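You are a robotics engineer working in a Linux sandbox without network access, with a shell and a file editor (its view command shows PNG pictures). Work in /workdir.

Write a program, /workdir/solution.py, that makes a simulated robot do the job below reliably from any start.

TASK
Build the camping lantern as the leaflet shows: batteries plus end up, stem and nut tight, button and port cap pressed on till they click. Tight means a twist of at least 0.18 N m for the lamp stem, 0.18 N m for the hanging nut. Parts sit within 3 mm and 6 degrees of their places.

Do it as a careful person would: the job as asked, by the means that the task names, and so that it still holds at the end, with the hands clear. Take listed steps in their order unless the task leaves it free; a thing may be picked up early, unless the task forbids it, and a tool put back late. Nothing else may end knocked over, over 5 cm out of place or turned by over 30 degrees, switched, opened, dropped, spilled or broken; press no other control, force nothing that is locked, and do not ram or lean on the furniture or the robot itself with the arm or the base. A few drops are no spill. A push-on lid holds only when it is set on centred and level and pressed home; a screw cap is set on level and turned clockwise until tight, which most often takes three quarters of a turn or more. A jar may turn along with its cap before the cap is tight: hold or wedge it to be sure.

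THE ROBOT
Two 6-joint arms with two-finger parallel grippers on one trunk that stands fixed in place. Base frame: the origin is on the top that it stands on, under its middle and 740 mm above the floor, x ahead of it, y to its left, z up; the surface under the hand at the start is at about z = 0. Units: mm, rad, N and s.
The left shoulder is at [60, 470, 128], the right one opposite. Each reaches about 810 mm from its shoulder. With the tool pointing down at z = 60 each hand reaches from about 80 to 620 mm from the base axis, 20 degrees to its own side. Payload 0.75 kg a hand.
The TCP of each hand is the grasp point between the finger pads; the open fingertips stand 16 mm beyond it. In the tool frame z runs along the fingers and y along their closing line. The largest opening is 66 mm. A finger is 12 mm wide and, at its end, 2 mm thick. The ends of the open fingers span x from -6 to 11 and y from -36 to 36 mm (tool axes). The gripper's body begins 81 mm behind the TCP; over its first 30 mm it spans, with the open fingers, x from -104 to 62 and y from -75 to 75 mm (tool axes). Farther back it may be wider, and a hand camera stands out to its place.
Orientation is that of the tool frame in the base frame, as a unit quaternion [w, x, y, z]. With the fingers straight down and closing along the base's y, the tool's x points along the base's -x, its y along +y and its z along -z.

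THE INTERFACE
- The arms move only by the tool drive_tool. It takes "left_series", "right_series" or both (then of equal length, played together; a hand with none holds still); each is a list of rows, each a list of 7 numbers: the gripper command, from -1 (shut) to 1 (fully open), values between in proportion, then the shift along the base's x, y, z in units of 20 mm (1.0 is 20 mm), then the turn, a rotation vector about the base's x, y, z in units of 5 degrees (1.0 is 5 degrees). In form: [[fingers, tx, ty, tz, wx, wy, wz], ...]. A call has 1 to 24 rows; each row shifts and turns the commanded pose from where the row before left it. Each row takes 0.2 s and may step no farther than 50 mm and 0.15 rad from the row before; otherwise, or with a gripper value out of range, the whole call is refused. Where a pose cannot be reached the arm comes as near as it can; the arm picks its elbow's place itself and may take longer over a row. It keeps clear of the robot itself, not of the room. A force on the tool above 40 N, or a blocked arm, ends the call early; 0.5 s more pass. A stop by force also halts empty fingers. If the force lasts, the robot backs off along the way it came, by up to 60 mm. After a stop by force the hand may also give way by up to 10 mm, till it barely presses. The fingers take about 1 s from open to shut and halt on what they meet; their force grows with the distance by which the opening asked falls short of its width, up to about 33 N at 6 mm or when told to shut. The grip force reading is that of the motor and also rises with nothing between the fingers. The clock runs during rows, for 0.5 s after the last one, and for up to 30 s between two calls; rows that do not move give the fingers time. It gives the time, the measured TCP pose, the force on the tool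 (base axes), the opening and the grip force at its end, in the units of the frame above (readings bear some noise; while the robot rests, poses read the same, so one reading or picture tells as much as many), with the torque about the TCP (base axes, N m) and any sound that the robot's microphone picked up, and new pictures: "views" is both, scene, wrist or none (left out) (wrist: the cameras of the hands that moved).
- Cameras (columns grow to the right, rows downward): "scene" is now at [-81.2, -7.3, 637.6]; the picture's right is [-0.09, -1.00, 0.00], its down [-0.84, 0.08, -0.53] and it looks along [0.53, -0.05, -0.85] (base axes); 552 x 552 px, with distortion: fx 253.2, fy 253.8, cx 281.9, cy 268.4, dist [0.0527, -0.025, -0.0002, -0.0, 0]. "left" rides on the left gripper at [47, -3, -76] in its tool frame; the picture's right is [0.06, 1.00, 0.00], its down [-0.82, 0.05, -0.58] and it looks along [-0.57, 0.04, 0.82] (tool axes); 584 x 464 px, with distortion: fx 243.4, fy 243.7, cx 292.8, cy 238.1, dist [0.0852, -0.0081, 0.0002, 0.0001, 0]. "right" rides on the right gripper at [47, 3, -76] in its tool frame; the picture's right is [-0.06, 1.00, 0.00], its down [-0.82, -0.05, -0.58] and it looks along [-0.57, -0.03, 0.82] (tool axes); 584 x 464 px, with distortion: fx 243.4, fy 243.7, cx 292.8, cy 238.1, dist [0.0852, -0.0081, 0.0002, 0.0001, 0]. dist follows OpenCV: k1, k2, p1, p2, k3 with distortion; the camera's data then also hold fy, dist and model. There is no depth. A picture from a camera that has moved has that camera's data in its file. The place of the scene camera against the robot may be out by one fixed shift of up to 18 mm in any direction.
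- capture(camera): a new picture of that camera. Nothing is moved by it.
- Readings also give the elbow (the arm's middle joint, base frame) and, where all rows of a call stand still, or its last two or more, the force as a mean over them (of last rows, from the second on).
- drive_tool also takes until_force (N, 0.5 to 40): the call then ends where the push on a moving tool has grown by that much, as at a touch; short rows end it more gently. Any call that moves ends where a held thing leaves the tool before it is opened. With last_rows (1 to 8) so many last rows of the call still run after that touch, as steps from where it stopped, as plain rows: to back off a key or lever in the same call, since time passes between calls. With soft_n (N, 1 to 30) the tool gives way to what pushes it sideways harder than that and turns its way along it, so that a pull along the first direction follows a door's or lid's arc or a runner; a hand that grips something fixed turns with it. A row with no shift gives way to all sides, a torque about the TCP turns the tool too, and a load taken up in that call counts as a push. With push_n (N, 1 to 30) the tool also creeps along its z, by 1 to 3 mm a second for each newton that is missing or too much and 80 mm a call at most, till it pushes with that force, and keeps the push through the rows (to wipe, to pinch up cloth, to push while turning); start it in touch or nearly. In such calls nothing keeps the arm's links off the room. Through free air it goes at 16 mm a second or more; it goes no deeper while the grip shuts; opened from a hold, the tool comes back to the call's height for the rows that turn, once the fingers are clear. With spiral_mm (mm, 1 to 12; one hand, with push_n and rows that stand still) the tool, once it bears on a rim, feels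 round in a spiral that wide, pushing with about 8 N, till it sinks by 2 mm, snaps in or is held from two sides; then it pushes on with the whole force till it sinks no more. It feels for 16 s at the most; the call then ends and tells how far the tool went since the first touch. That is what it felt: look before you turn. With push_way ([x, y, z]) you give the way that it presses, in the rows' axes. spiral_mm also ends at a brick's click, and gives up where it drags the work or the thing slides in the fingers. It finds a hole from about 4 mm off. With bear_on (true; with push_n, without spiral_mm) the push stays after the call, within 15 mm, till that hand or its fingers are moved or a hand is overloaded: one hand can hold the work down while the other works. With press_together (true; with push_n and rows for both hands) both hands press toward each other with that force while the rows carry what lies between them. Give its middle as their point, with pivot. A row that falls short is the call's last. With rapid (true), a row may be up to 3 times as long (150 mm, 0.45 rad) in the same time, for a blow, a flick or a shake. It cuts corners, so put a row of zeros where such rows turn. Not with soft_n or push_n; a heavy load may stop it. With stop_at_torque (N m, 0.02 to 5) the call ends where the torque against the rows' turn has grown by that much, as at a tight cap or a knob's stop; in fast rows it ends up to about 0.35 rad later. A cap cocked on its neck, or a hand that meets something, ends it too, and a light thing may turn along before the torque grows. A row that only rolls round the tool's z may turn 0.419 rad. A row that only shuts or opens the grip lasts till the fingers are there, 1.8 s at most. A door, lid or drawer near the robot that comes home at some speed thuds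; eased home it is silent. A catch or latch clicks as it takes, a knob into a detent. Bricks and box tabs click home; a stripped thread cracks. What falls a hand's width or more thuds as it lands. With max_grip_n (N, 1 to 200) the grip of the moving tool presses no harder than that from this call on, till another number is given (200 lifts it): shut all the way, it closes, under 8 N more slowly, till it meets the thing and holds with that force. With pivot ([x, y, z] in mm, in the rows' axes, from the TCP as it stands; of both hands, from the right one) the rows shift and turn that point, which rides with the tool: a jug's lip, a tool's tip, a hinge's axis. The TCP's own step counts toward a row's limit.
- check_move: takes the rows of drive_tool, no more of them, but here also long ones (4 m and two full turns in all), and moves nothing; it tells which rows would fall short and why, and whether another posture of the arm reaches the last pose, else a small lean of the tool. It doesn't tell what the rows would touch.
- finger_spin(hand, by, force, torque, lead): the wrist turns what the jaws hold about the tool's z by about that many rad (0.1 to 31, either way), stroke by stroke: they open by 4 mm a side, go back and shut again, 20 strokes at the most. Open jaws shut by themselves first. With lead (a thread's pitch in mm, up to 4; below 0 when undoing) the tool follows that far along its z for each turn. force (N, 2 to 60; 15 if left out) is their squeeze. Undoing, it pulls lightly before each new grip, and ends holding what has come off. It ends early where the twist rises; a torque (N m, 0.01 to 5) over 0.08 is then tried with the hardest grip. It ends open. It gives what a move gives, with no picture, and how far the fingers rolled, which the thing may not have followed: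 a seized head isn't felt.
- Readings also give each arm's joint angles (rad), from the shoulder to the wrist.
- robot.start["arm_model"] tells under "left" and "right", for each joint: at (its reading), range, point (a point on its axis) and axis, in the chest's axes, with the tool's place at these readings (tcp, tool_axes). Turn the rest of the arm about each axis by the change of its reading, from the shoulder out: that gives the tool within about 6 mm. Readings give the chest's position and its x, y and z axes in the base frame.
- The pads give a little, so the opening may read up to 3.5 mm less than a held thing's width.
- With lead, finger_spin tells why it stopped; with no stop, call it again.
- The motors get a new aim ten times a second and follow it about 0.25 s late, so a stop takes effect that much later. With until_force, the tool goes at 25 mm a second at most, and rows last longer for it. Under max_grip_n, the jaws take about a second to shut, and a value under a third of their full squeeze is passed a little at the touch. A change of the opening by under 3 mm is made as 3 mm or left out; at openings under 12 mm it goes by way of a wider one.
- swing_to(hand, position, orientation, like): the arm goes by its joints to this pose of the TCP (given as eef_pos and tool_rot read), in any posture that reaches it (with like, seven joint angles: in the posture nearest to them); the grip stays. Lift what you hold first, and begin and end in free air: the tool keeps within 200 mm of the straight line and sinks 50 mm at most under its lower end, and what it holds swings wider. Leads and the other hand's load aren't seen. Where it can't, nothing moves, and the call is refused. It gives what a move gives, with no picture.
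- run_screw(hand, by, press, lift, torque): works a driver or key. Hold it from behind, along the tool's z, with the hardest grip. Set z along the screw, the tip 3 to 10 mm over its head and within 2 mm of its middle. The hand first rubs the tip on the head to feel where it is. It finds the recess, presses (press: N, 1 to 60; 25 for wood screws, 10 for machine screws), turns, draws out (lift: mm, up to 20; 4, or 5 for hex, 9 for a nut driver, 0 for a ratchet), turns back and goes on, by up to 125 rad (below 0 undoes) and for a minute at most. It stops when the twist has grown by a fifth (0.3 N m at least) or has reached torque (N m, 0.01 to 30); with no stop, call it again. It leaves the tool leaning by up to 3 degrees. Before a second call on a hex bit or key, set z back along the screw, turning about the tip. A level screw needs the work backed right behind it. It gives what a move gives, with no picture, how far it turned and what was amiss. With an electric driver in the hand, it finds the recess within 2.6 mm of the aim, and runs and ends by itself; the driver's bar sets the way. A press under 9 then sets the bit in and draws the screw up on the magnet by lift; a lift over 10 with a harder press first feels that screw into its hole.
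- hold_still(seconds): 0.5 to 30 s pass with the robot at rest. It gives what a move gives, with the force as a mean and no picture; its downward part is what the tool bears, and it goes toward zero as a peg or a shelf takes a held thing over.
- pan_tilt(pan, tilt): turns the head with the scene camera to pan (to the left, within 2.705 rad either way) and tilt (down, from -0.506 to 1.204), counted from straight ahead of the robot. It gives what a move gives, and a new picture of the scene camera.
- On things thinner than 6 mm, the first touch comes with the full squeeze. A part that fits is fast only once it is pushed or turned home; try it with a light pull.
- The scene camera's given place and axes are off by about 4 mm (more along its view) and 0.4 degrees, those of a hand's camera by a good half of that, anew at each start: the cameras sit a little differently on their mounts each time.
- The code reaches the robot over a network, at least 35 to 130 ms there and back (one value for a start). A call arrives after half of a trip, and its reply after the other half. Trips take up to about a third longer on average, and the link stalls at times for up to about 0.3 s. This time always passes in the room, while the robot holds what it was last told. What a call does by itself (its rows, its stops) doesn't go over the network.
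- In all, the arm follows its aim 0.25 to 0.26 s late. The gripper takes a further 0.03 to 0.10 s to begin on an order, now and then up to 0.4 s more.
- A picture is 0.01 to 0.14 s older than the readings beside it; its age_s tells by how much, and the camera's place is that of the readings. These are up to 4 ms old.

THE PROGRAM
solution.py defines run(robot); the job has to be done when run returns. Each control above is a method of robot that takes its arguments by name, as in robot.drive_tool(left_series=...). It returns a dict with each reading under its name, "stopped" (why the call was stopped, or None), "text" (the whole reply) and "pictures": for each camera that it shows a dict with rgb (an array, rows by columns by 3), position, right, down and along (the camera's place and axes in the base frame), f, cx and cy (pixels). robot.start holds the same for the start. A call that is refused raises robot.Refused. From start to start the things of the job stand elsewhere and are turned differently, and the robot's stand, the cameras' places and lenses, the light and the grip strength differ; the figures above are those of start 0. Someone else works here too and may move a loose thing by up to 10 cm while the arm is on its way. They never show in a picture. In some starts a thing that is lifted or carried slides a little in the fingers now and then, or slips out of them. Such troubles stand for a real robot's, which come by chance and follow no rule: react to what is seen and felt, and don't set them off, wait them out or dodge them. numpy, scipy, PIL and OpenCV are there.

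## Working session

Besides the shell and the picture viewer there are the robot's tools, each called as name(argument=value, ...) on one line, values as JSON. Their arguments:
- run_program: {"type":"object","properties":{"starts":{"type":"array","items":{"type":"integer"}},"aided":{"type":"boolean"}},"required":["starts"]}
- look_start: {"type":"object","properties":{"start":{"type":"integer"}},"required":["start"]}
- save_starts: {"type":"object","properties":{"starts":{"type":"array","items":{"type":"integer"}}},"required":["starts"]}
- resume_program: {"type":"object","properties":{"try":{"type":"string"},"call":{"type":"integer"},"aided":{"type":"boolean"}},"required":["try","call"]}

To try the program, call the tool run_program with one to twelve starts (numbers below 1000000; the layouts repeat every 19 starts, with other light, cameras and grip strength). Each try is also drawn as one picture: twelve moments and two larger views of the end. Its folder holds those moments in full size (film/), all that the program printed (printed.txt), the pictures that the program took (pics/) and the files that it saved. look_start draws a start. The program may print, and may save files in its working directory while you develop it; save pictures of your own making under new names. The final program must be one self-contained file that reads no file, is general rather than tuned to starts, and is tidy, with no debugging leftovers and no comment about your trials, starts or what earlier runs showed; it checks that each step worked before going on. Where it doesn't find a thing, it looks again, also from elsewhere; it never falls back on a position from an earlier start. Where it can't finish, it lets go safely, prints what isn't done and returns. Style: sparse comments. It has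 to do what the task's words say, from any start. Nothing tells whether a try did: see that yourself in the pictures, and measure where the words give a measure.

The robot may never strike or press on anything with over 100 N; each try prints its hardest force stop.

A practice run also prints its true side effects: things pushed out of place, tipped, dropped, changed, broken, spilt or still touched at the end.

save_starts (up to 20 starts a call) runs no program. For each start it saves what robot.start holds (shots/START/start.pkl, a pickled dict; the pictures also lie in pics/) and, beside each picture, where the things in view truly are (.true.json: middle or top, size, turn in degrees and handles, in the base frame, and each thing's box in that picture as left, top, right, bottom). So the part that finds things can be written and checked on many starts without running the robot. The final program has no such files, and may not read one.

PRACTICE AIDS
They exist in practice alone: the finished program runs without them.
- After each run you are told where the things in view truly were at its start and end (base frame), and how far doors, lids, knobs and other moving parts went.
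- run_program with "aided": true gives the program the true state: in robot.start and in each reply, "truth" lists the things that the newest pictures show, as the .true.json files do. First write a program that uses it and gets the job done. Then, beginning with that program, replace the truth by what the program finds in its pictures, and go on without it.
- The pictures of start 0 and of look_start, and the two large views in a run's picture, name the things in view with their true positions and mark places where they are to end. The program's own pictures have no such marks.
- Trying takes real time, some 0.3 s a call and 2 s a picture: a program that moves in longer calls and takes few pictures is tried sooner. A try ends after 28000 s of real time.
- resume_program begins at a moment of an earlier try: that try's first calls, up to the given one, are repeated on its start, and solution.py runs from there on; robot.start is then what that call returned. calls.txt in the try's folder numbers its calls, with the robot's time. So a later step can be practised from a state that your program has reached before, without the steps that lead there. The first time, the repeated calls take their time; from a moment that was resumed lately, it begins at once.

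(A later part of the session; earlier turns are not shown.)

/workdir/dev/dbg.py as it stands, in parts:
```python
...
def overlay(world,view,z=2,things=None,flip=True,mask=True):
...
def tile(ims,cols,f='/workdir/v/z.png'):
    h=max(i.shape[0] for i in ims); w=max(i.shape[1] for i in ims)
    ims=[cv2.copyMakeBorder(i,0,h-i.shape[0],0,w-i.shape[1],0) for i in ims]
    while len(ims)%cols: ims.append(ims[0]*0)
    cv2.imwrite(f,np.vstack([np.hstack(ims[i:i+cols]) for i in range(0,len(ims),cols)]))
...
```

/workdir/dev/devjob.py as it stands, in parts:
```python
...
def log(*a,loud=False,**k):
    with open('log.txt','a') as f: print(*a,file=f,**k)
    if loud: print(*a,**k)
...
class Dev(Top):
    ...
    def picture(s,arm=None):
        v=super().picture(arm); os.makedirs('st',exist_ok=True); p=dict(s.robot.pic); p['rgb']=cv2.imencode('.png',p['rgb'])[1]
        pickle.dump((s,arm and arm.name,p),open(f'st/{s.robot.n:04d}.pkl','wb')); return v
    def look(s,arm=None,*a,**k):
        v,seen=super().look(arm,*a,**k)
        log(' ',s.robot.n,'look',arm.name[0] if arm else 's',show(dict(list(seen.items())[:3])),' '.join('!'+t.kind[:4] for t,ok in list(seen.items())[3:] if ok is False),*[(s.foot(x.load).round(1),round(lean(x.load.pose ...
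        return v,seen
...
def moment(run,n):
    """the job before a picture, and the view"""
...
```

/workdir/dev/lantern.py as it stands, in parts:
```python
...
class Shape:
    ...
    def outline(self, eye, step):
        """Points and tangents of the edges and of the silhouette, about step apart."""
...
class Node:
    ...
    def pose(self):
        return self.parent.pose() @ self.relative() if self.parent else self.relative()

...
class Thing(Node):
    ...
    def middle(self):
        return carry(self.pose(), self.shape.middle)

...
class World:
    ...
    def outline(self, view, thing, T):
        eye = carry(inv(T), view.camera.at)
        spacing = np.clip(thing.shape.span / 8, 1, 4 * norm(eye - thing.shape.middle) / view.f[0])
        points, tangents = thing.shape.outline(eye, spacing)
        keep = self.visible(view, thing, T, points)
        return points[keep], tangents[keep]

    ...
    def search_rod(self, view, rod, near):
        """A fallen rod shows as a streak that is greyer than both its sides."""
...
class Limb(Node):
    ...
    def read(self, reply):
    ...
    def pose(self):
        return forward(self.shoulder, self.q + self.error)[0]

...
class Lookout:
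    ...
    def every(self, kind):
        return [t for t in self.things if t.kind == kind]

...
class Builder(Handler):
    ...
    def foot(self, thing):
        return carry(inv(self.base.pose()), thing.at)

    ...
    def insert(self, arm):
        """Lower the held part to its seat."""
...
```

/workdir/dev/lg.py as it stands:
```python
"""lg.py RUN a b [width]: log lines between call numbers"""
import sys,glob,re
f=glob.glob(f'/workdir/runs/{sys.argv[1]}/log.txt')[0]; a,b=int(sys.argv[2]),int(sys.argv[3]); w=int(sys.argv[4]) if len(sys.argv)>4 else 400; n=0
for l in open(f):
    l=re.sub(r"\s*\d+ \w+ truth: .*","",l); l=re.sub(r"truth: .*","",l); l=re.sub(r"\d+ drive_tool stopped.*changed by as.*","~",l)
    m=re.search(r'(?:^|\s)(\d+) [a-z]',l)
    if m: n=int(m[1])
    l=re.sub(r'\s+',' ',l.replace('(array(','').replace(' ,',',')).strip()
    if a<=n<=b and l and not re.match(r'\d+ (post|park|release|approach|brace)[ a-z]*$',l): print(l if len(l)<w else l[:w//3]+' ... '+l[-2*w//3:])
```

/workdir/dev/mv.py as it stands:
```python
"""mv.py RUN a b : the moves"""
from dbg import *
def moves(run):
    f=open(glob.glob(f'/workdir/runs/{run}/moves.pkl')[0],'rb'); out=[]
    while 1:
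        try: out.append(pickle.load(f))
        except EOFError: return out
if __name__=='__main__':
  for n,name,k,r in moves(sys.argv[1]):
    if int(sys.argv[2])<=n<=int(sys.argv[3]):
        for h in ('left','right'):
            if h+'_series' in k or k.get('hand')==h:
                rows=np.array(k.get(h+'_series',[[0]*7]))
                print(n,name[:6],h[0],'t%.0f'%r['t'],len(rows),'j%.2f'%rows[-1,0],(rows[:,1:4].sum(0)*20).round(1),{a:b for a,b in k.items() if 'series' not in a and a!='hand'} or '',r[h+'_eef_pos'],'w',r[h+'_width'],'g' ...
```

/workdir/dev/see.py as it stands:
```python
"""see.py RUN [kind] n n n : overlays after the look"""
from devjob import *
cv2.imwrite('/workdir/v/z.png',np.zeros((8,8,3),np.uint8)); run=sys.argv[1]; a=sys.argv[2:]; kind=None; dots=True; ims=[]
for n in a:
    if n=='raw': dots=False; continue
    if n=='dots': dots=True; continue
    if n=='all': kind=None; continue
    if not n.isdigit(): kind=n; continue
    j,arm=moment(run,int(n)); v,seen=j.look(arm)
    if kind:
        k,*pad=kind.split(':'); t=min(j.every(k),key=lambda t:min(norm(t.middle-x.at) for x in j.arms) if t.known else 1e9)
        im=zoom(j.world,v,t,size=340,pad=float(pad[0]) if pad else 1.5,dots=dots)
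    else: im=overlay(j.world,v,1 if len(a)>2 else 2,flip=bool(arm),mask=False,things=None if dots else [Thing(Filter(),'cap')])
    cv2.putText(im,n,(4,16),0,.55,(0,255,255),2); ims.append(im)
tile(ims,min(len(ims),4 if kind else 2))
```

View /workdir/v/z.png

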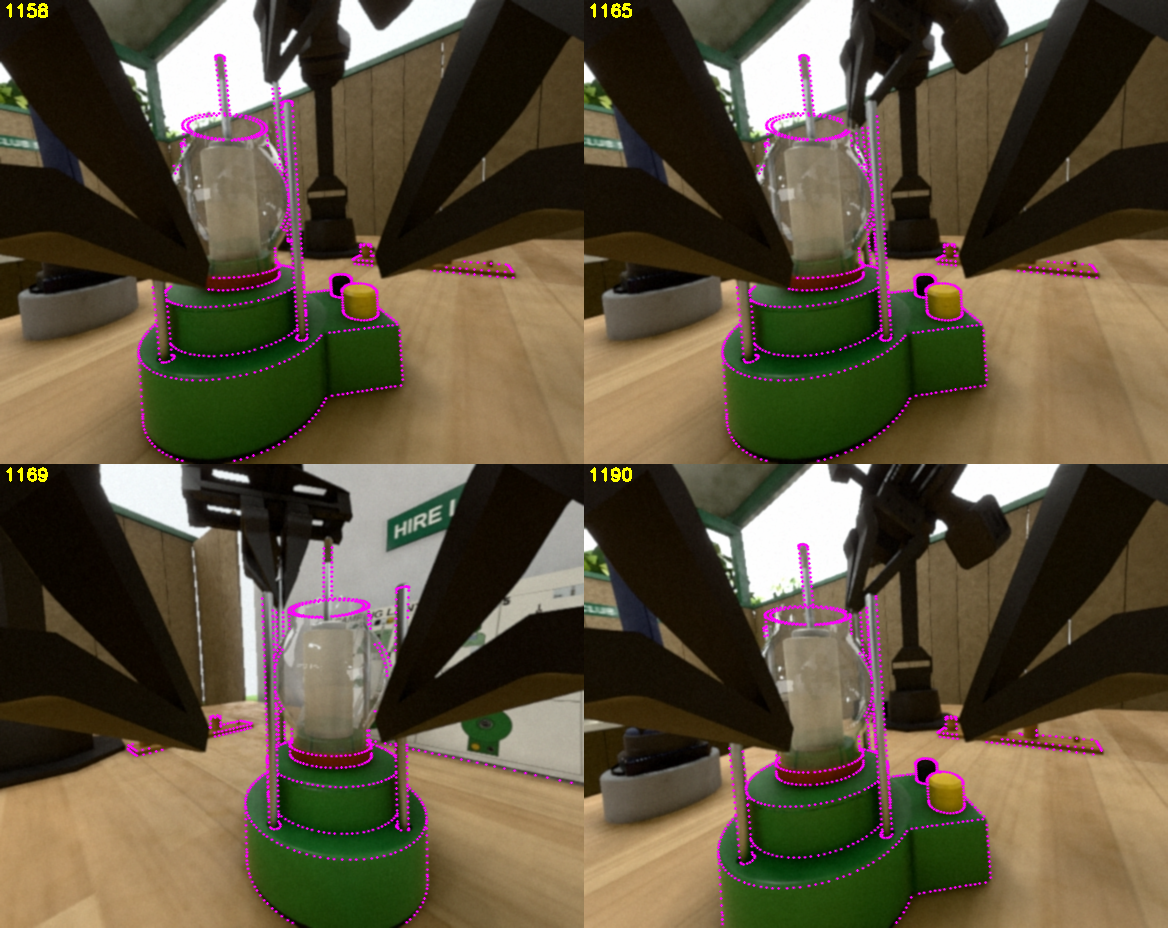

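```bash
cd /workdir/dev; cat > /tmp/r.py <<'E'
import sys; sys.path.insert(0,'/workdir/dev')
from devjob import *
import re
for d in sorted(glob.glob('/workdir/runs/040_*')):
    run=d.split('/')[-1]; t=open(d+'/log.txt').read()
    for m in re.finditer(r'(\d+) pick (\w) rod (-?\d+) (-?\d+) w(.*?)(release|TROUBLE)',t,re.S):
        o=[]
        for n,c in re.findall(r'(\d+) look ([lr])',m[5])[:6]:
            j,arm=moment(run,int(n)); w=j.arms[m[2]=='r']; rod=w.load; f0=j.foot(rod); v=j.picture(arm); k=len(j.world.outline(v,rod,rod.pose())[0])
            if f0[2]<45: break
            v,seen=j.look(arm,j.base); o.append('%s%d:%.1f%s'%('o' if arm is w else 'H',k,norm((j.foot(rod)-f0)[:2]),'' if seen.get(rod) else '!'))
        print(run[9:],m[1],'p',m[4],*o,'| looks',len(re.findall('look',m[5])),m[6][0])
E
python /tmp/r.py
```

```text
108 865 p 0 | looks 0 T
109 893 p 10 o33:1.9 H100:4.6 o25:0.9 H103:0.6 o26:1.1 H69:2.1 | looks 8 r
109 952 p 0 o37:6.0 H73:0.2 o36:1.6 H79:0.8 | looks 6 r
109 1039 p 0 o37:6.9 H79:0.5 o35:0.6 H77:0.4 | looks 6 r
109 1180 p 10 | looks 0 T
110 922 p 0 o35:5.8 H74:0.2 o19:1.6 H91:1.2 o19:0.4 H105:1.5 | looks 8 r
110 1012 p 10 o44:7.8 H98:0.2 o24:2.2 H106:1.0 o22:1.1 H34:1.5 | looks 8 r
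110 1073 p 0 o36:6.0 H92:0.1 o19:1.3 H104:0.1 o18:0.5 H9:0.0! | looks 8 r
110 1153 p -20 o14:1.0! H50:3.2 o12:0.5! H28:7.0 o11:0.0! H30:0.8 | looks 26 T
110 1326 p -10 o32:4.3 H67:1.9 o32:1.7 H35:1.7! o30:0.7 H35:0.1! | looks 26 r
23 739 p 20 o42:2.1 H88:0.9 o28:1.2 H89:0.4 o21:0.4 H107:3.5 | looks 8 r
23 799 p 10 o45:1.2 H89:0.0 o45:0.6 H90:0.1 | looks 6 r
23 916 p 10 o49:8.2 H74:0.0 o46:0.7 H78:0.1 | looks 6 r
23 1025 p 20 o41:1.2 H18:0.9 o24:0.9 H35:0.1! o25:0.7 H32:2.1 | looks 8 r
37 778 p 0 o36:5.2 H91:1.3 o21:1.0 H90:1.5 o20:0.7 H40:0.8 | looks 8 r
37 852 p 0 o36:2.2 H72:0.2 o39:0.2 H60:0.2 | looks 6 r
37 976 p 0 o40:7.2 H79:0.1 o39:0.2 H78:0.1 | looks 6 r
37 1053 p 10 o33:2.8 H99:4.0 o25:1.3 H103:2.4 o25:1.2 H95:0.5 | looks 8 r
40 752 p 20 o44:1.6 H89:6.2 o24:0.6 H89:0.6 o25:0.8 H112:1.9 | looks 8 r
40 807 p 10 o53:6.2 H81:0.2 o50:0.6 H78:0.2 | looks 6 r
40 858 p 10 o48:7.3 H80:0.4 o49:0.7 H77:0.3 | looks 6 r
40 912 p 20 o43:2.0 H102:1.3 o28:0.6 H104:0.9 | looks 4 T
45 831 p 10 o48:8.7 H60:0.1 o47:0.6 H52:0.2 | looks 6 r
45 904 p 0 o36:9.0 H40:0.1 o16:0.1 H90:0.9 o16:0.7 H103:1.9 | looks 8 r
45 963 p 10 o40:3.2 H100:2.6 o24:1.0 H102:1.2 o16:0.8 H89:0.5 | looks 8 r
45 1022 p 0 o39:6.0 H80:0.3 o19:0.6 H78:0.9 o19:0.6 H5:0.0! | looks 8 r
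48 751 p 10 o43:7.9 H88:0.6 o27:0.9 H90:1.2 o26:1.2 H94:0.3 | looks 8 r
48 841 p 0 o37:5.8 H0:0.4! o19:1.3 H30:1.6 o19:0.6 H0:0.5! | looks 8 r
48 951 p 0 o36:7.4 H78:0.8 o34:0.8 H79:0.2 | looks 6 r
48 1007 p 0 o36:6.9 H67:0.1 o20:1.2 H43:0.9 | looks 6 r
65 819 p 10 o50:7.2 H68:0.0 o48:0.5 H65:0.0 | looks 6 r
65 872 p 0 o40:7.0 H89:0.5 o38:0.5 H88:0.3 | looks 6 r
65 984 p 20 o46:2.4 H87:0.4 o28:1.1 H80:1.7 o28:0.8 H104:0.1 | looks 8 r
65 1045 p 20 o41:1.9 H80:1.2 o29:0.9 H78:0.9 | looks 6 r
```

```bash
cd /workdir/dev; python lg.py 040_start110 1495 1560 250 | grep -v survey; python mv.py 040_start110 1508 1521;  python see.py 040_start110 1507 1512 1513 1313
```

```text
(0.5 -1.8 225.0 F9)(0.7 -0.2 223.6 F8)(-0.1 -0.5 221.9 F8)(-0.4 -0.1 221.2 F8)(-0.3 0.6 210.6 F6)(-0.7 0.6 197.5 F-4)(-0.3 0.5 189.0 F5) 1498 look r stem:0.54,9 [ 0.3, -1.5, 193.1]), 0.1, 0.74164927, 29.0)
1499 look l !refl [ 0.3, -0.9, 193.5]), 0.1, False, 29.0)
(0.3 -0.9 193.0 F2)(-0.2 -0.5 191.6 F5)(-0.1 -0.9 190.6 F6)(-0.1 -0.6 188.9 F6)(-0. ... 85.1 F9)~ 1510 drive_tool stopped: stopped in row 4 (right hand): it sank and bears again, or is held fro the right tool went since the first touch: [-1.2, -2.3, -7.2]
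1512 look r [ -0.8, 0.3, 201.2]), 1.8, 0.7343294, 29.0)
1513 look l !rod !rod !rod !rod [ -0.7, 0.8, 197.2]), 1.3, 0.6469881, 29.0)
1513 install reflector TROUBLE the base is not where it was
1513 install reflector
1516 drive_tool stopped: stopped in row 8 (right hand): the held thing left the tool; the comma
1516 park r TROUBLE the reflector slipped in the fingers
1519 look s leaf:0.79,0 hood:0.76,0 rack:0.67,0 !refl [-403.5, 358.5, 279.3]), 21.4, False, 0.0)
1524 look r !refl [ -0.2, 1.7, 242.5]), 0.6, False, 0.0)
1525 look l !rod !rod !refl [ 0.3, 1.5, 242.5]), 0.6, False, 0.0)
(1.6 -0.8 229.4 F6) 1527 look r !refl [ 1.6, -0.8, 229.4]), 0.7, False, 0.0)
1528 look l !rod !rod !refl [ 1.7, -0.8, 229.4]), 0.7, False, 0.0)
(0.3 -1.1 226.1 F8)(0.2 -0.6 224.6 F8)(-0.3 -0.2 222.1 F8)(-0.7 0.3 220.8 F-2)(-0.2 0.0 214.7 F6)(-0.1 -0.1 214.6 F9)~ 1536 look r !refl [ -0.9, 2., 216.7]), 0.7, False, 0.0)
1537 look l !rod !rod !refl [ -0.7, 2.2, 216.7]), 0.7, False, 0.0)
(0.3 1.5 215.8 F-6)(0.4 0.6 214.4 F-7)(0.7 -0.1 214.6 F1)(1.0 -0.5 214.5 F1)(0.9 -0.6 214.5 F7)~ 1544 drive_tool the right tool went since the first touch: [-14.9, 10.8, -43.2]
~(18.9 4.5 171.8 F4)(15.9 6.0 172.7 F-1)(12.3 4.8 173.6 F5)(9.7 3.2 174.6 F9)~ 1551 drive_tool the right tool went since the first touch: [0.1, -3.0, -0.1]
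~
1557 look r !rod
1558 look l !rod !refl
reflector True [ -2.7 0.4 166.5] 0.4
1559 install reflector [ -2.7 0.4 166.5] tilt 0.4
1559 install hood
1508 drive_ r t2567 4 j-1.00 [-0.2 -0.1 -2.5]  [240.9, 44.3, 212.7] w 29.0 g 31.2 F [7.6, 19.0, 9.0]  
1509 drive_ r t2568 12 j-1.00 [ 0.  0. 18.] {'until_force': 0.5} [241.1, 44.8, 212.4] w 29.0 g 31.4 F [2.1, 6.8, 4.2] stopped in row 3 (right hand): the force on the tool changed 
1510 drive_ r t2584 4 j-1.00 [0. 0. 0.] {'push_n': 8, 'push_way': [0, 0, -1], 'spiral_mm': 3} [240.2, 43.0, 204.7] w 29.0 g 31.6 F [2.5, 7.4, 1.7] stopped in row 4 (right hand): it sank and bears again, or i 
1511 drive_ r t2585 5 j-1.00 [-0.   1.3 24. ]  [240.4, 42.7, 229.1] w 29.0 g 31.4 F [-3.6, -11.8, -8.1]  
1514 drive_ l t2591 24 j1.00 [163.8 183.3  46.4]  [326.2, 291.1, 280.2] w 65.6 g 0.0 F [-5.3, 4.3, -7.9]  
1515 drive_ l t2595 18 j1.00 [-12.8 213.6  15.2]  [315.7, 504.6, 296.8] w 65.6 g 0.1 F [-0.2, -0.3, -1.5]  
1516 drive_ r t2598 24 j-1.00 [ 128.5 -475.3   67.6]  [347.2, -75.7, 254.0] w 0.0 g 24.3 F [-4.7, -7.4, -6.5] stopped in row 8 (right hand): the held thing left the tool; 
1517 drive_ r t2603 24 j-1.00 [ -28.6 -420.7   47.2]  [321.7, -496.2, 306.7] w 0.0 g 24.1 F [8.3, -1.1, 5.1]  
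1518 drive_ r t2604 1 j-1.00 [0. 0. 0.]  [321.7, -496.2, 306.7] w 0.0 g 24.5 F [7.2, -1.1, 6.5]  
1520 drive_ l t2610 24 j1.00 [ -14.3 -301.8  -48.1]  [301.6, 202.5, 245.5] w 65.6 g 0.1 F [3.1, -9.3, 2.5]  
1521 drive_ l t2613 9 j1.00 [-134.8  -94.1  -11.3]  [167.7, 108.0, 233.4] w 65.6 g 0.0 F [-0.7, -8.8, 1.3]  
```

View /workdir/v/z.png

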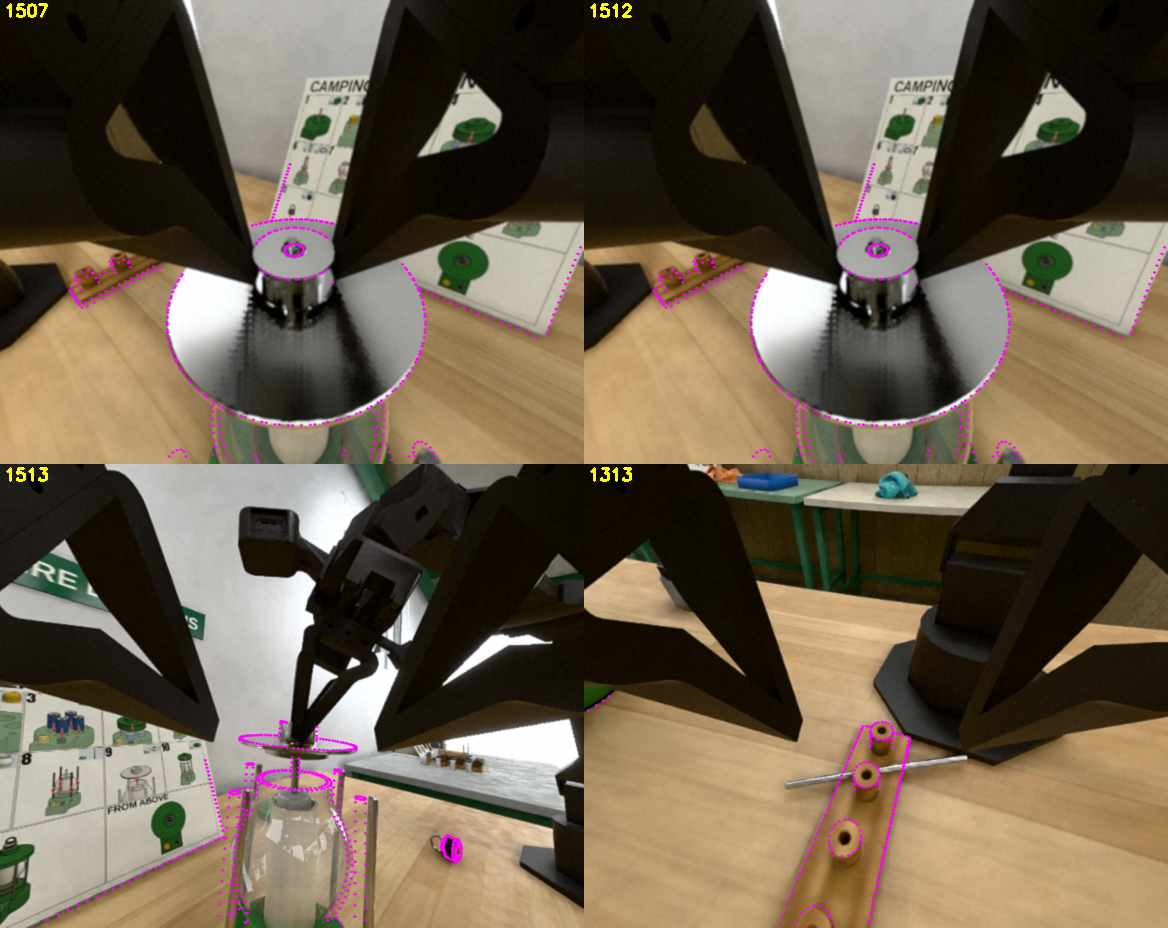

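```bash
cd /workdir/dev; python lg.py 040_start108 870 890 150 | grep -v survey; python - <<'E'
from devjob import *
ims=[]
for n in (881,883,885,887):
    j,arm=moment('040_start108',n); v,seen=j.look(arm); rod=[t for t in j.every('rod') if not t.found][0]; near=rod.middle
    t0=time.time(); print(n,arm and arm.name,near.round(),j.world.search_rod(v,rod,near),rod.score,rod.middle.round(),time.time()-t0)
    ims.append(overlay(j.world,v,1,mask=False))
tile(ims,2)
E
```

```text
870 install rod TROUBLE test drop
874 look l rack:0.65,0 !rod:0.27,5
875 install rod
877 look s leaf:0.86,0 base:0.82,0 hood:0.75,0 !cove !cap
877 hunt rod
879 look l base:0.68,0 rack:0.64,1
881 look l base:0.77,1 !cove:0.43,0 rack:0.60,0
883 look l rack:0.70,0
886 look l leaf:0.86,1
888 look l rack:0.75,1
881 left [708. 393.   3.] False 0.4 [708. 393.   3.] 0.4701352119445801
883 left [708. 393.   3.] False 0.4 [708. 393.   3.] 0.4553053379058838
885 left [708. 393.   3.] False 0.4 [708. 393.   3.] 0.5187292098999023
887 left [708. 393.   3.] False 0.4 [708. 393.   3.] 0.5512616634368896
```

View /workdir/v/z.png

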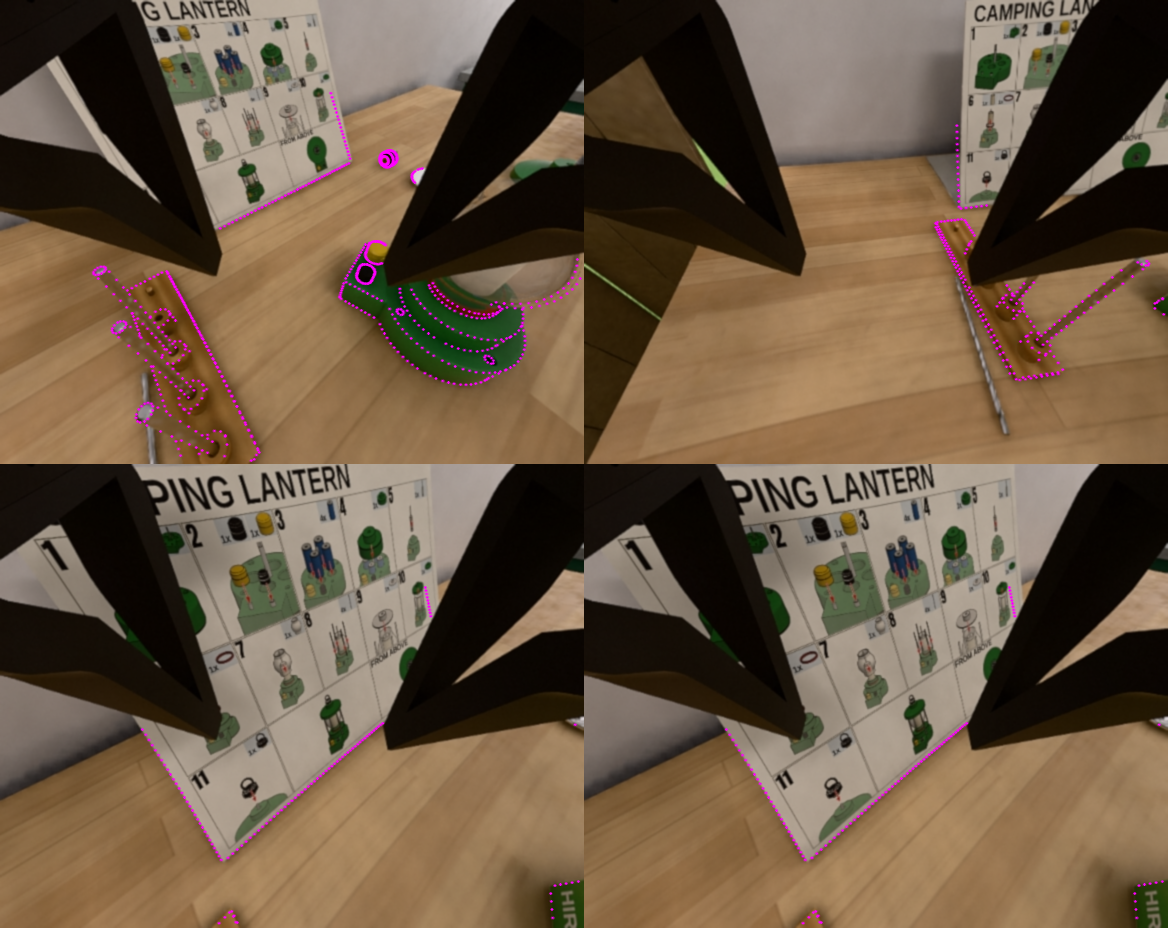

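```bash
cd /workdir; ls; wc -l src/*.py; cat src/a_geom.py src/b_shapes.py
```

```text
build.py
dev
pics
runs
shots
solution.py
src
start0
v
  119 src/a_geom.py
  180 src/b_shapes.py
  145 src/c_vision.py
  342 src/d_world.py
  323 src/e_arm.py
  148 src/f_job.py
  275 src/g_skills.py
  359 src/h_build.py
   18 src/i_run.py
 1909 total
"""Builds the camping lantern with two arms, guided by the scene and hand cameras.

One Kalman filter holds the errors of the arms and cameras and the pose of every part; each picture
refines it by fitting the parts' outlines. Lengths are in mm, angles in rad.
"""
import contextlib
import copy
import itertools

import cv2
import numpy as np
from numpy.linalg import inv, norm
from scipy.spatial import ConvexHull
from scipy.spatial.transform import Rotation

X, Y, Z = np.eye(3)
PI = np.pi
DEG = PI / 180


class Trouble(Exception):
    """A step cannot be done as things stand."""


# ---------------------------------------------------------------- geometry

def rot(w):
    return cv2.Rodrigues(np.asarray(w, float))[0]


def rotvec(R):
    return Rotation.from_matrix(R).as_rotvec()


def frame(p=(0, 0, 0), R=np.eye(3)):
    T = np.eye(4)
    T[:3, :3], T[:3, 3] = R, p
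    return T


def upright(x, y, z=0, yaw=0):
    return frame((x, y, z), rot(Z * yaw))


def shifted(T, d):
    return frame(T[:3, 3] + d, T[:3, :3])


def nudge(d):
    return frame(d[:3], rot(d[3:]))


def carry(T, points):
    return np.asarray(points, float) @ T[:3, :3].T + T[:3, 3]


def adjoint(T):
    R = T[:3, :3]
    return np.block([[R, np.cross(T[:3, 3], R.T).T], [np.zeros((3, 3)), R]])


def unit(v):
    return v / (norm(v, axis=-1, keepdims=True) + 1e-9)


def bearing(v):
    return np.arctan2(v[1], v[0])


def level(angle):
    return np.stack([np.cos(angle), np.sin(angle), 0 * angle], -1)


def wrap(angle):
    return (angle + PI) % (2 * PI) - PI


def lean(T):
    return np.arccos(np.clip(T[2, 2], -1, 1))


def heading(azimuth, pitch=0):
    """Tool axes: fingers down, camera looking towards azimuth, fingers swung that way by pitch."""
    return rot(Z * azimuth) @ rot(-Y * pitch) @ np.diag([-1.0, 1, -1])


# ---------------------------------------------------------------- kinematics

FLANGE = np.array([[0, 0, 1.0], [0, 1, 0], [-1, 0, 0]])
UPPER_ARM, CRANK, FOREARM, HAND = 305.94, 0.1974, 300, 200
JOINT_MIN = np.array([-3.0, -1.75, 0.46, -2.6, 0.2, -2.95])
JOINT_MAX = np.array([3.0, 1.18, 2.8, 2.6, 2.1, 2.95])


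def forward(shoulder, q):
    """The tool frame, and the axis and a point of each joint."""
    waist = rot(Z * q[0])
    elbow = shoulder + waist @ rot(Y * (q[1] + CRANK)) @ Z * UPPER_ARM
    fore = waist @ rot(Y * (q[1] + q[2] - PI / 2))
    wrist = elbow + fore[:, 0] * FOREARM
    bent = fore @ rot(X * q[3]) @ rot(Y * q[4])
    tool = frame(wrist + HAND * bent[:, 0], bent @ rot(X * q[5]) @ FLANGE)
    axes = np.array([Z, waist[:, 1], waist[:, 1], fore[:, 0], bent[:, 1], bent[:, 0]])
    return tool, axes, np.array([shoulder, shoulder, elbow, wrist, wrist, wrist])


def inverse(shoulder, T, strict=True):
    """Joint angles for a tool frame; if strict, None outside the comfortable range."""
    w = T[:3, 3] - HAND * T[:3, 2] - shoulder
    d = norm(w)
    rise = np.arccos(np.clip((UPPER_ARM ** 2 + d * d - FOREARM ** 2) / (2 * UPPER_ARM * d), -1, 1))
    bend = np.arccos(np.clip((UPPER_ARM ** 2 + FOREARM ** 2 - d * d) / (2 * UPPER_ARM * FOREARM), -1, 1))
    q = [bearing(w), np.arccos(w[2] / d) - rise - CRANK, PI - bend + CRANK]
    L = (rot(Z * q[0]) @ rot(Y * (q[1] + q[2] - PI / 2))).T @ T[:3, :3] @ FLANGE.T
    q = np.array(q + [np.arctan2(L[1, 0], -L[2, 0]), np.arccos(np.clip(L[0, 0], -1, 1)),
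                      np.arctan2(L[0, 1], L[0, 2])])
    return None if strict and ((q < JOINT_MIN) | (q > JOINT_MAX)).any() else q


# ---------------------------------------------------------------- shapes

def circle(r, z, x=0, y=0, n=None):
    """Points and tangents of a level circle; with a negative radius it runs clockwise."""
    n = n or max(48, int(2 * PI * abs(r)))
    a = np.arange(n) * 2 * PI / n
    return level(a) * r + (x, y, z), level(a + PI / 2)


def segment(a, b):
    a, b = np.array(a, float), np.array(b, float)
    f = np.arange(1.5, norm(b - a) - 1)[:, None]
    return a + f * unit(b - a), unit(b - a) + 0 * f


def corners(box):
    return np.array(list(itertools.product(*np.reshape(box, (3, 2)))), float)


def box_edges(box):
    return [segment(a, b) for a, b in itertools.combinations(corners(box), 2) if (a != b).sum() == 1]


def turned(*profile, x=0, y=0):
    """The cones (x, y, r0, z0, r1, z1) of a solid of revolution given by points (r, z)."""
    return [(x, y, *a, *b) for a, b in zip(profile, profile[1:]) if b[1] > a[1]]


def grid(xs, ys, zs):
    return np.stack(np.meshgrid(xs, ys, zs, indexing='ij'), -1).reshape(-1, 3).astype(float)


def box_gap(points, boxes):
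    points = points[:, None]
    return norm(np.maximum(boxes[..., 0] - points, points - boxes[..., 1]).clip(0), axis=2).min(initial=60)


def box_cloud(boxes):
    return np.vstack([grid(*[np.linspace(a, b, int(2 + (b - a) / 15)) for a, b in box]) for box in boxes])


class Shape:
    """Solids, the sharp edges that a camera sees on them, and points of known colour."""

    def __init__(self, cones=(), boxes=(), edges=(), skin=(), belly=(), plain=False):
        self.cones = np.array(cones, float).reshape(-1, 6)
        self.boxes = np.array(boxes, float).reshape(-1, 3, 2)
        self.edge, self.tangent = map(np.vstack, zip(*edges))
        self.skin = dict(skin)
        self.belly = belly  # radius, height and half-axis of the outer and inner bulge of a glass
        self.plain = plain  # nothing shows within the silhouette
        cloud = [circle(np.interp(z, (z0, z1), (r0, r1)), z, x, y, int(4 + max(r0, r1) / 2))[0]
                 for x, y, r0, z0, r1, z1 in self.cones for z in np.linspace(z0, z1, int(2 + (z1 - z0) / 15))]
        self.cloud = np.vstack(cloud + [box_cloud([box]) for box in self.boxes])
        self.middle = (self.cloud.min(0) + self.cloud.max(0)) / 2
        self.span = norm(self.cloud - self.middle, axis=1).max()
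        self.radius, self.height = self.cones[:, [2, 4]].max(initial=0), self.cloud[:, 2].max()

    def outline(self, eye, step):
        """Points and tangents of the edges and of the silhouette, about step apart."""
        keep = np.diff(np.arange(len(self.edge) + 1) // max(step, 1)) > 0
        points, tangents = [self.edge[keep]], [self.tangent[keep]]
        for x, y, r0, z0, r1, z1 in self.cones:
            slope, d = (r1 - r0) / (z1 - z0), eye - (x, y, z0)
            c = (r0 + slope * d[2]) / (norm(d[:2]) + 1e-6)
            n = int((z1 - z0) * norm(d[:2]) / norm(d) / step + 0.5)
            if abs(c) < 0.95 and n and not (self.belly and slope):
                for side in (1, -1):
                    out, h = level(bearing(d) + side * np.arccos(c)), (np.arange(n)[:, None] + 0.5) / n * (z1 - z0)
                    points.append((x, y, z0) + out * (r0 + slope * h) + Z * h)
                    tangents.append(side * unit(out * slope + Z) + 0 * h)
        for r, z, half in self.belly[int(norm(eye) > 400):]:
            d = (eye - Z * z) / (r, r, half)
            across = unit(np.cross(d, Z + 1e-3 * X))
            axes = np.array([across, np.cross(unit(d), across), unit(d)]) * (r, r, half)
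            p, t = circle(np.sqrt(max(1 - 1 / (d @ d), 0)), 1 / norm(d), n=int(2 * PI * r / step))
            keep = abs(p @ axes[:, 2]) < 0.6 * half
            points.append(p[keep] @ axes + Z * z)
            tangents.append(unit(t[keep] @ axes))
        points, tangents = np.vstack(points), np.vstack(tangents)
        keep = ~self.hides(points + 40 * unit(points - eye), eye, -0.15) if self.plain else slice(None)
        return points[keep], tangents[keep]

    def hides(self, points, eye, margin):
        """Which points the solids, grown by margin, hide from the eye."""
        hidden = np.zeros(len(points), bool)
        p, d = points[:, None], (eye - points)[:, None] + 1e-6
        if len(self.boxes):
            a, b = (self.boxes[..., 0] - margin - p) / d, (self.boxes[..., 1] + margin - p) / d
            hidden |= (np.minimum(a, b).max(2).clip(0) < np.maximum(a, b).min(2).clip(max=1)).any(1)
        if len(self.cones):
            x, y, r0, z0, r1, z1 = self.cones.T
            a, b = (z0 - margin - p[..., 2]) / d[..., 2], (z1 + margin - p[..., 2]) / d[..., 2]
            first, last = np.minimum(a, b).clip(0), np.maximum(a, b).clip(max=1)
            slope = (r1 - r0) / (z1 - z0)
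            u, v, r, dr = p[..., 0] - x, p[..., 1] - y, r0 + margin + slope * (p[..., 2] - z0), slope * d[..., 2]
            A = d[..., 0] ** 2 + d[..., 1] ** 2 - dr ** 2
            B = u * d[..., 0] + v * d[..., 1] - r * dr
            s = np.array([first, last, np.clip(-B / A, first, last)])
            hidden |= ((first < last) & ((A * s * s + 2 * B * s + u * u + v * v - r * r).min(0) < 0)).any(1)
        return hidden


def hoops(*circles):
    return np.vstack([circle(r, z, n=16)[0] for r, z in circles])


def knob(r, h, colour):
    return Shape(turned((r, 0), (r, h - 1.8), (r - 1.8, h)), edges=[circle(r, 0), circle(r, h - 1.8), circle(r - 1.8, h)],
                 skin={colour: hoops((r, 0.3 * h), (r, 0.6 * h), (0.5 * r, h), (0.7 * r, 0))}, plain=True)


DECK = 40
WELLS = 29 * level(np.arange(4) * PI / 2)[:, :2]
ROD_HOLES = 54.2 * level(np.arange(4) * PI / 2 + PI / 4)[:, :2]
PINS = {'button': (-17.9, -84.85), 'cap': (19.65, -84.8)}
SOCKETS = [(-56 - 42.7 * i, 0) for i in range(4)]
RACK_BOARD = (-204.5, 25, -25, 25, 0, 8)
LEAFLET = (0, 2, -211, 211, 0, 300)


def base_shape():
    rim, tangent = circle(63.8, DECK)
    free = (abs(rim[:, 0]) > 38) | (rim[:, 1] > 0)
    console = [(-37, -53), (-37, -103), (37, -103), (37, -53)]
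    edges = [(rim[free], tangent[free]), (rim[free] - Z * (DECK - 0.5), tangent[free])]
    edges += [segment((*a, z), (*b, z)) for a, b in zip(console, console[1:]) for z in (0.5, DECK)]
    edges += [segment((*a, 0.5), (*a, DECK)) for a in console[1:3]]
    edges += [circle(13.4, DECK, *w) for w in WELLS] + [circle(3.3, DECK, *h) for h in ROD_HOLES]
    top = np.vstack([hoops((46, DECK), (60, DECK), (63.8, 20)), grid((-30, -8, 8, 30), (-66, -76, -97), [DECK])])
    return Shape(turned((63.8, 0.5), (63.8, DECK)) + turned((4, DECK), (4, 100)), [(-37, 37, -103, -50, 0.5, DECK)],
                 edges, {'green': top})


def rack_shape(filled=()):
    """The rack, with the stem and rods that stand at the filled places."""
    cones = [(x, y, 10, 8, 10, 35) for x, y in SOCKETS] + [(x, y, 3, 35, 3, 168) for x, y in filled if x]
    skin = {'brown': grid(np.linspace(-198, 18, 12), (-17, 17), [8]), 'wood': grid((-228, -216, 40), (-15, 0, 15), [0])}
    if (0, 0) in filled:
        cones += turned((12.5, 8), (12.5, 88), (3, 88), (3, 144))
        skin['white'] = hoops((12.5, 20), (12.5, 45), (12.5, 70))
    return Shape(cones, [RACK_BOARD], box_edges(RACK_BOARD) + [circle(10, 35, *s) for s in SOCKETS], skin)


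SHAPES = {
    'leaflet': Shape(boxes=[LEAFLET], edges=[segment((0, y, 0), (0, y, 150)) for y in (-211, 211)]
                     + [segment((0, -211, 0), (0, 211, 0))],
                     skin={'grey': grid([0], np.linspace(-200, 200, 20), [10]),
                           'wood': grid([0], (-240, -225, 225, 240), np.linspace(5, 45, 5))}),
    'base': base_shape(),
    'hood': Shape(turned((64, 0), (64, 14), (22, 26), (22, 40)),
                  edges=[circle(64, 0), circle(64, 14), circle(22, 40), circle(4.5, 40)],
                  skin={'green': hoops((58, 16), (40, 21), (12, 40))}),
    'cover': Shape(turned((47.9, 0), (47.9, 27), (24.8, 27), (24.8, 45)),
                   edges=[circle(47.9, 0), circle(47.9, 27), circle(24.8, 45), circle(4.4, 45)],
                   skin={'green': hoops((48, 12), (40, 27), (15, 45))}),
    'reflector': Shape(turned((24, 0), (24, 6), (44.8, 6), (44.8, 9.2), (14.6, 9.2), (14.6, 23.4)),
                       edges=[circle(44.8, 9.2), circle(14.6, 23.4), circle(3.4, 23.4)],
                       skin={'grey': hoops((39, 9.2), (28, 9.2))}),
    'rack': rack_shape(),
    'stem': Shape(turned((12.5, 0), (12.5, 79.6), (2.8, 79.6), (2.8, 136)), edges=[circle(12.5, 79.6), circle(2.8, 136)],
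                  skin={'white': hoops((12.5, 30), (12.5, 50), (12.5, 70), (8, 79.6))}),
    'rod': Shape(turned((2.9, 0), (2.9, 160)), edges=[circle(2.9, 0), circle(2.9, 160)]),
    'diffuser': Shape(turned((18, 0), (18, 73.5)), edges=[circle(18, 0), circle(18, 73.5), circle(14, 73.5)],
                      skin={'white': hoops((18, 20), (18, 45), (18, 65), (16, 73.5))}),
    'battery': Shape(turned((13, 0), (13, 48)), edges=[circle(13, 0), circle(13, 48)],
                     skin={'blue': hoops((13, 16), (13, 28), (13, 38.8)), 'grey': hoops((8, 48), (13, 9.2))}),
    'seal': Shape(turned((30.2, 0), (30.2, 7.6)), edges=[circle(30.2, 0), circle(30.2, 7.6), circle(25.5, 7.6)],
                  skin={'red': hoops((27.8, 7.6), (30.2, 4))}),
    'button': knob(12, 17.6, 'yellow'),
    'nut': Shape(turned((9.2, 0), (9.2, 5.7), (16.4, 5.7), (16.4, 18.4), (12, 18.4), (12, 21.3)),
                 edges=[circle(9.2, 0), circle(16.4, 5.7), circle(16.4, 18.4), circle(12, 21.3)],
                 skin={'black': hoops((16.4, 9), (16.4, 15), (13, 5.7), (14, 18.4)), 'yellow': hoops((9.2, 2), (6.5, 0))}),
    'cap': knob(8.9, 15.4, 'black'),
    'globe': Shape(turned((28, 0), (28, 14), (39, 29), (44.5, 50), (39, 71), (28, 86), (28, 100)),
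                   edges=[circle(28.1, 100), circle(-25, 100)], belly=[(43.7, 50, 41), (40.6, 50, 39)],
                   skin={'pale': hoops((36, 50), (30, 40), (30, 60))}),
}
```

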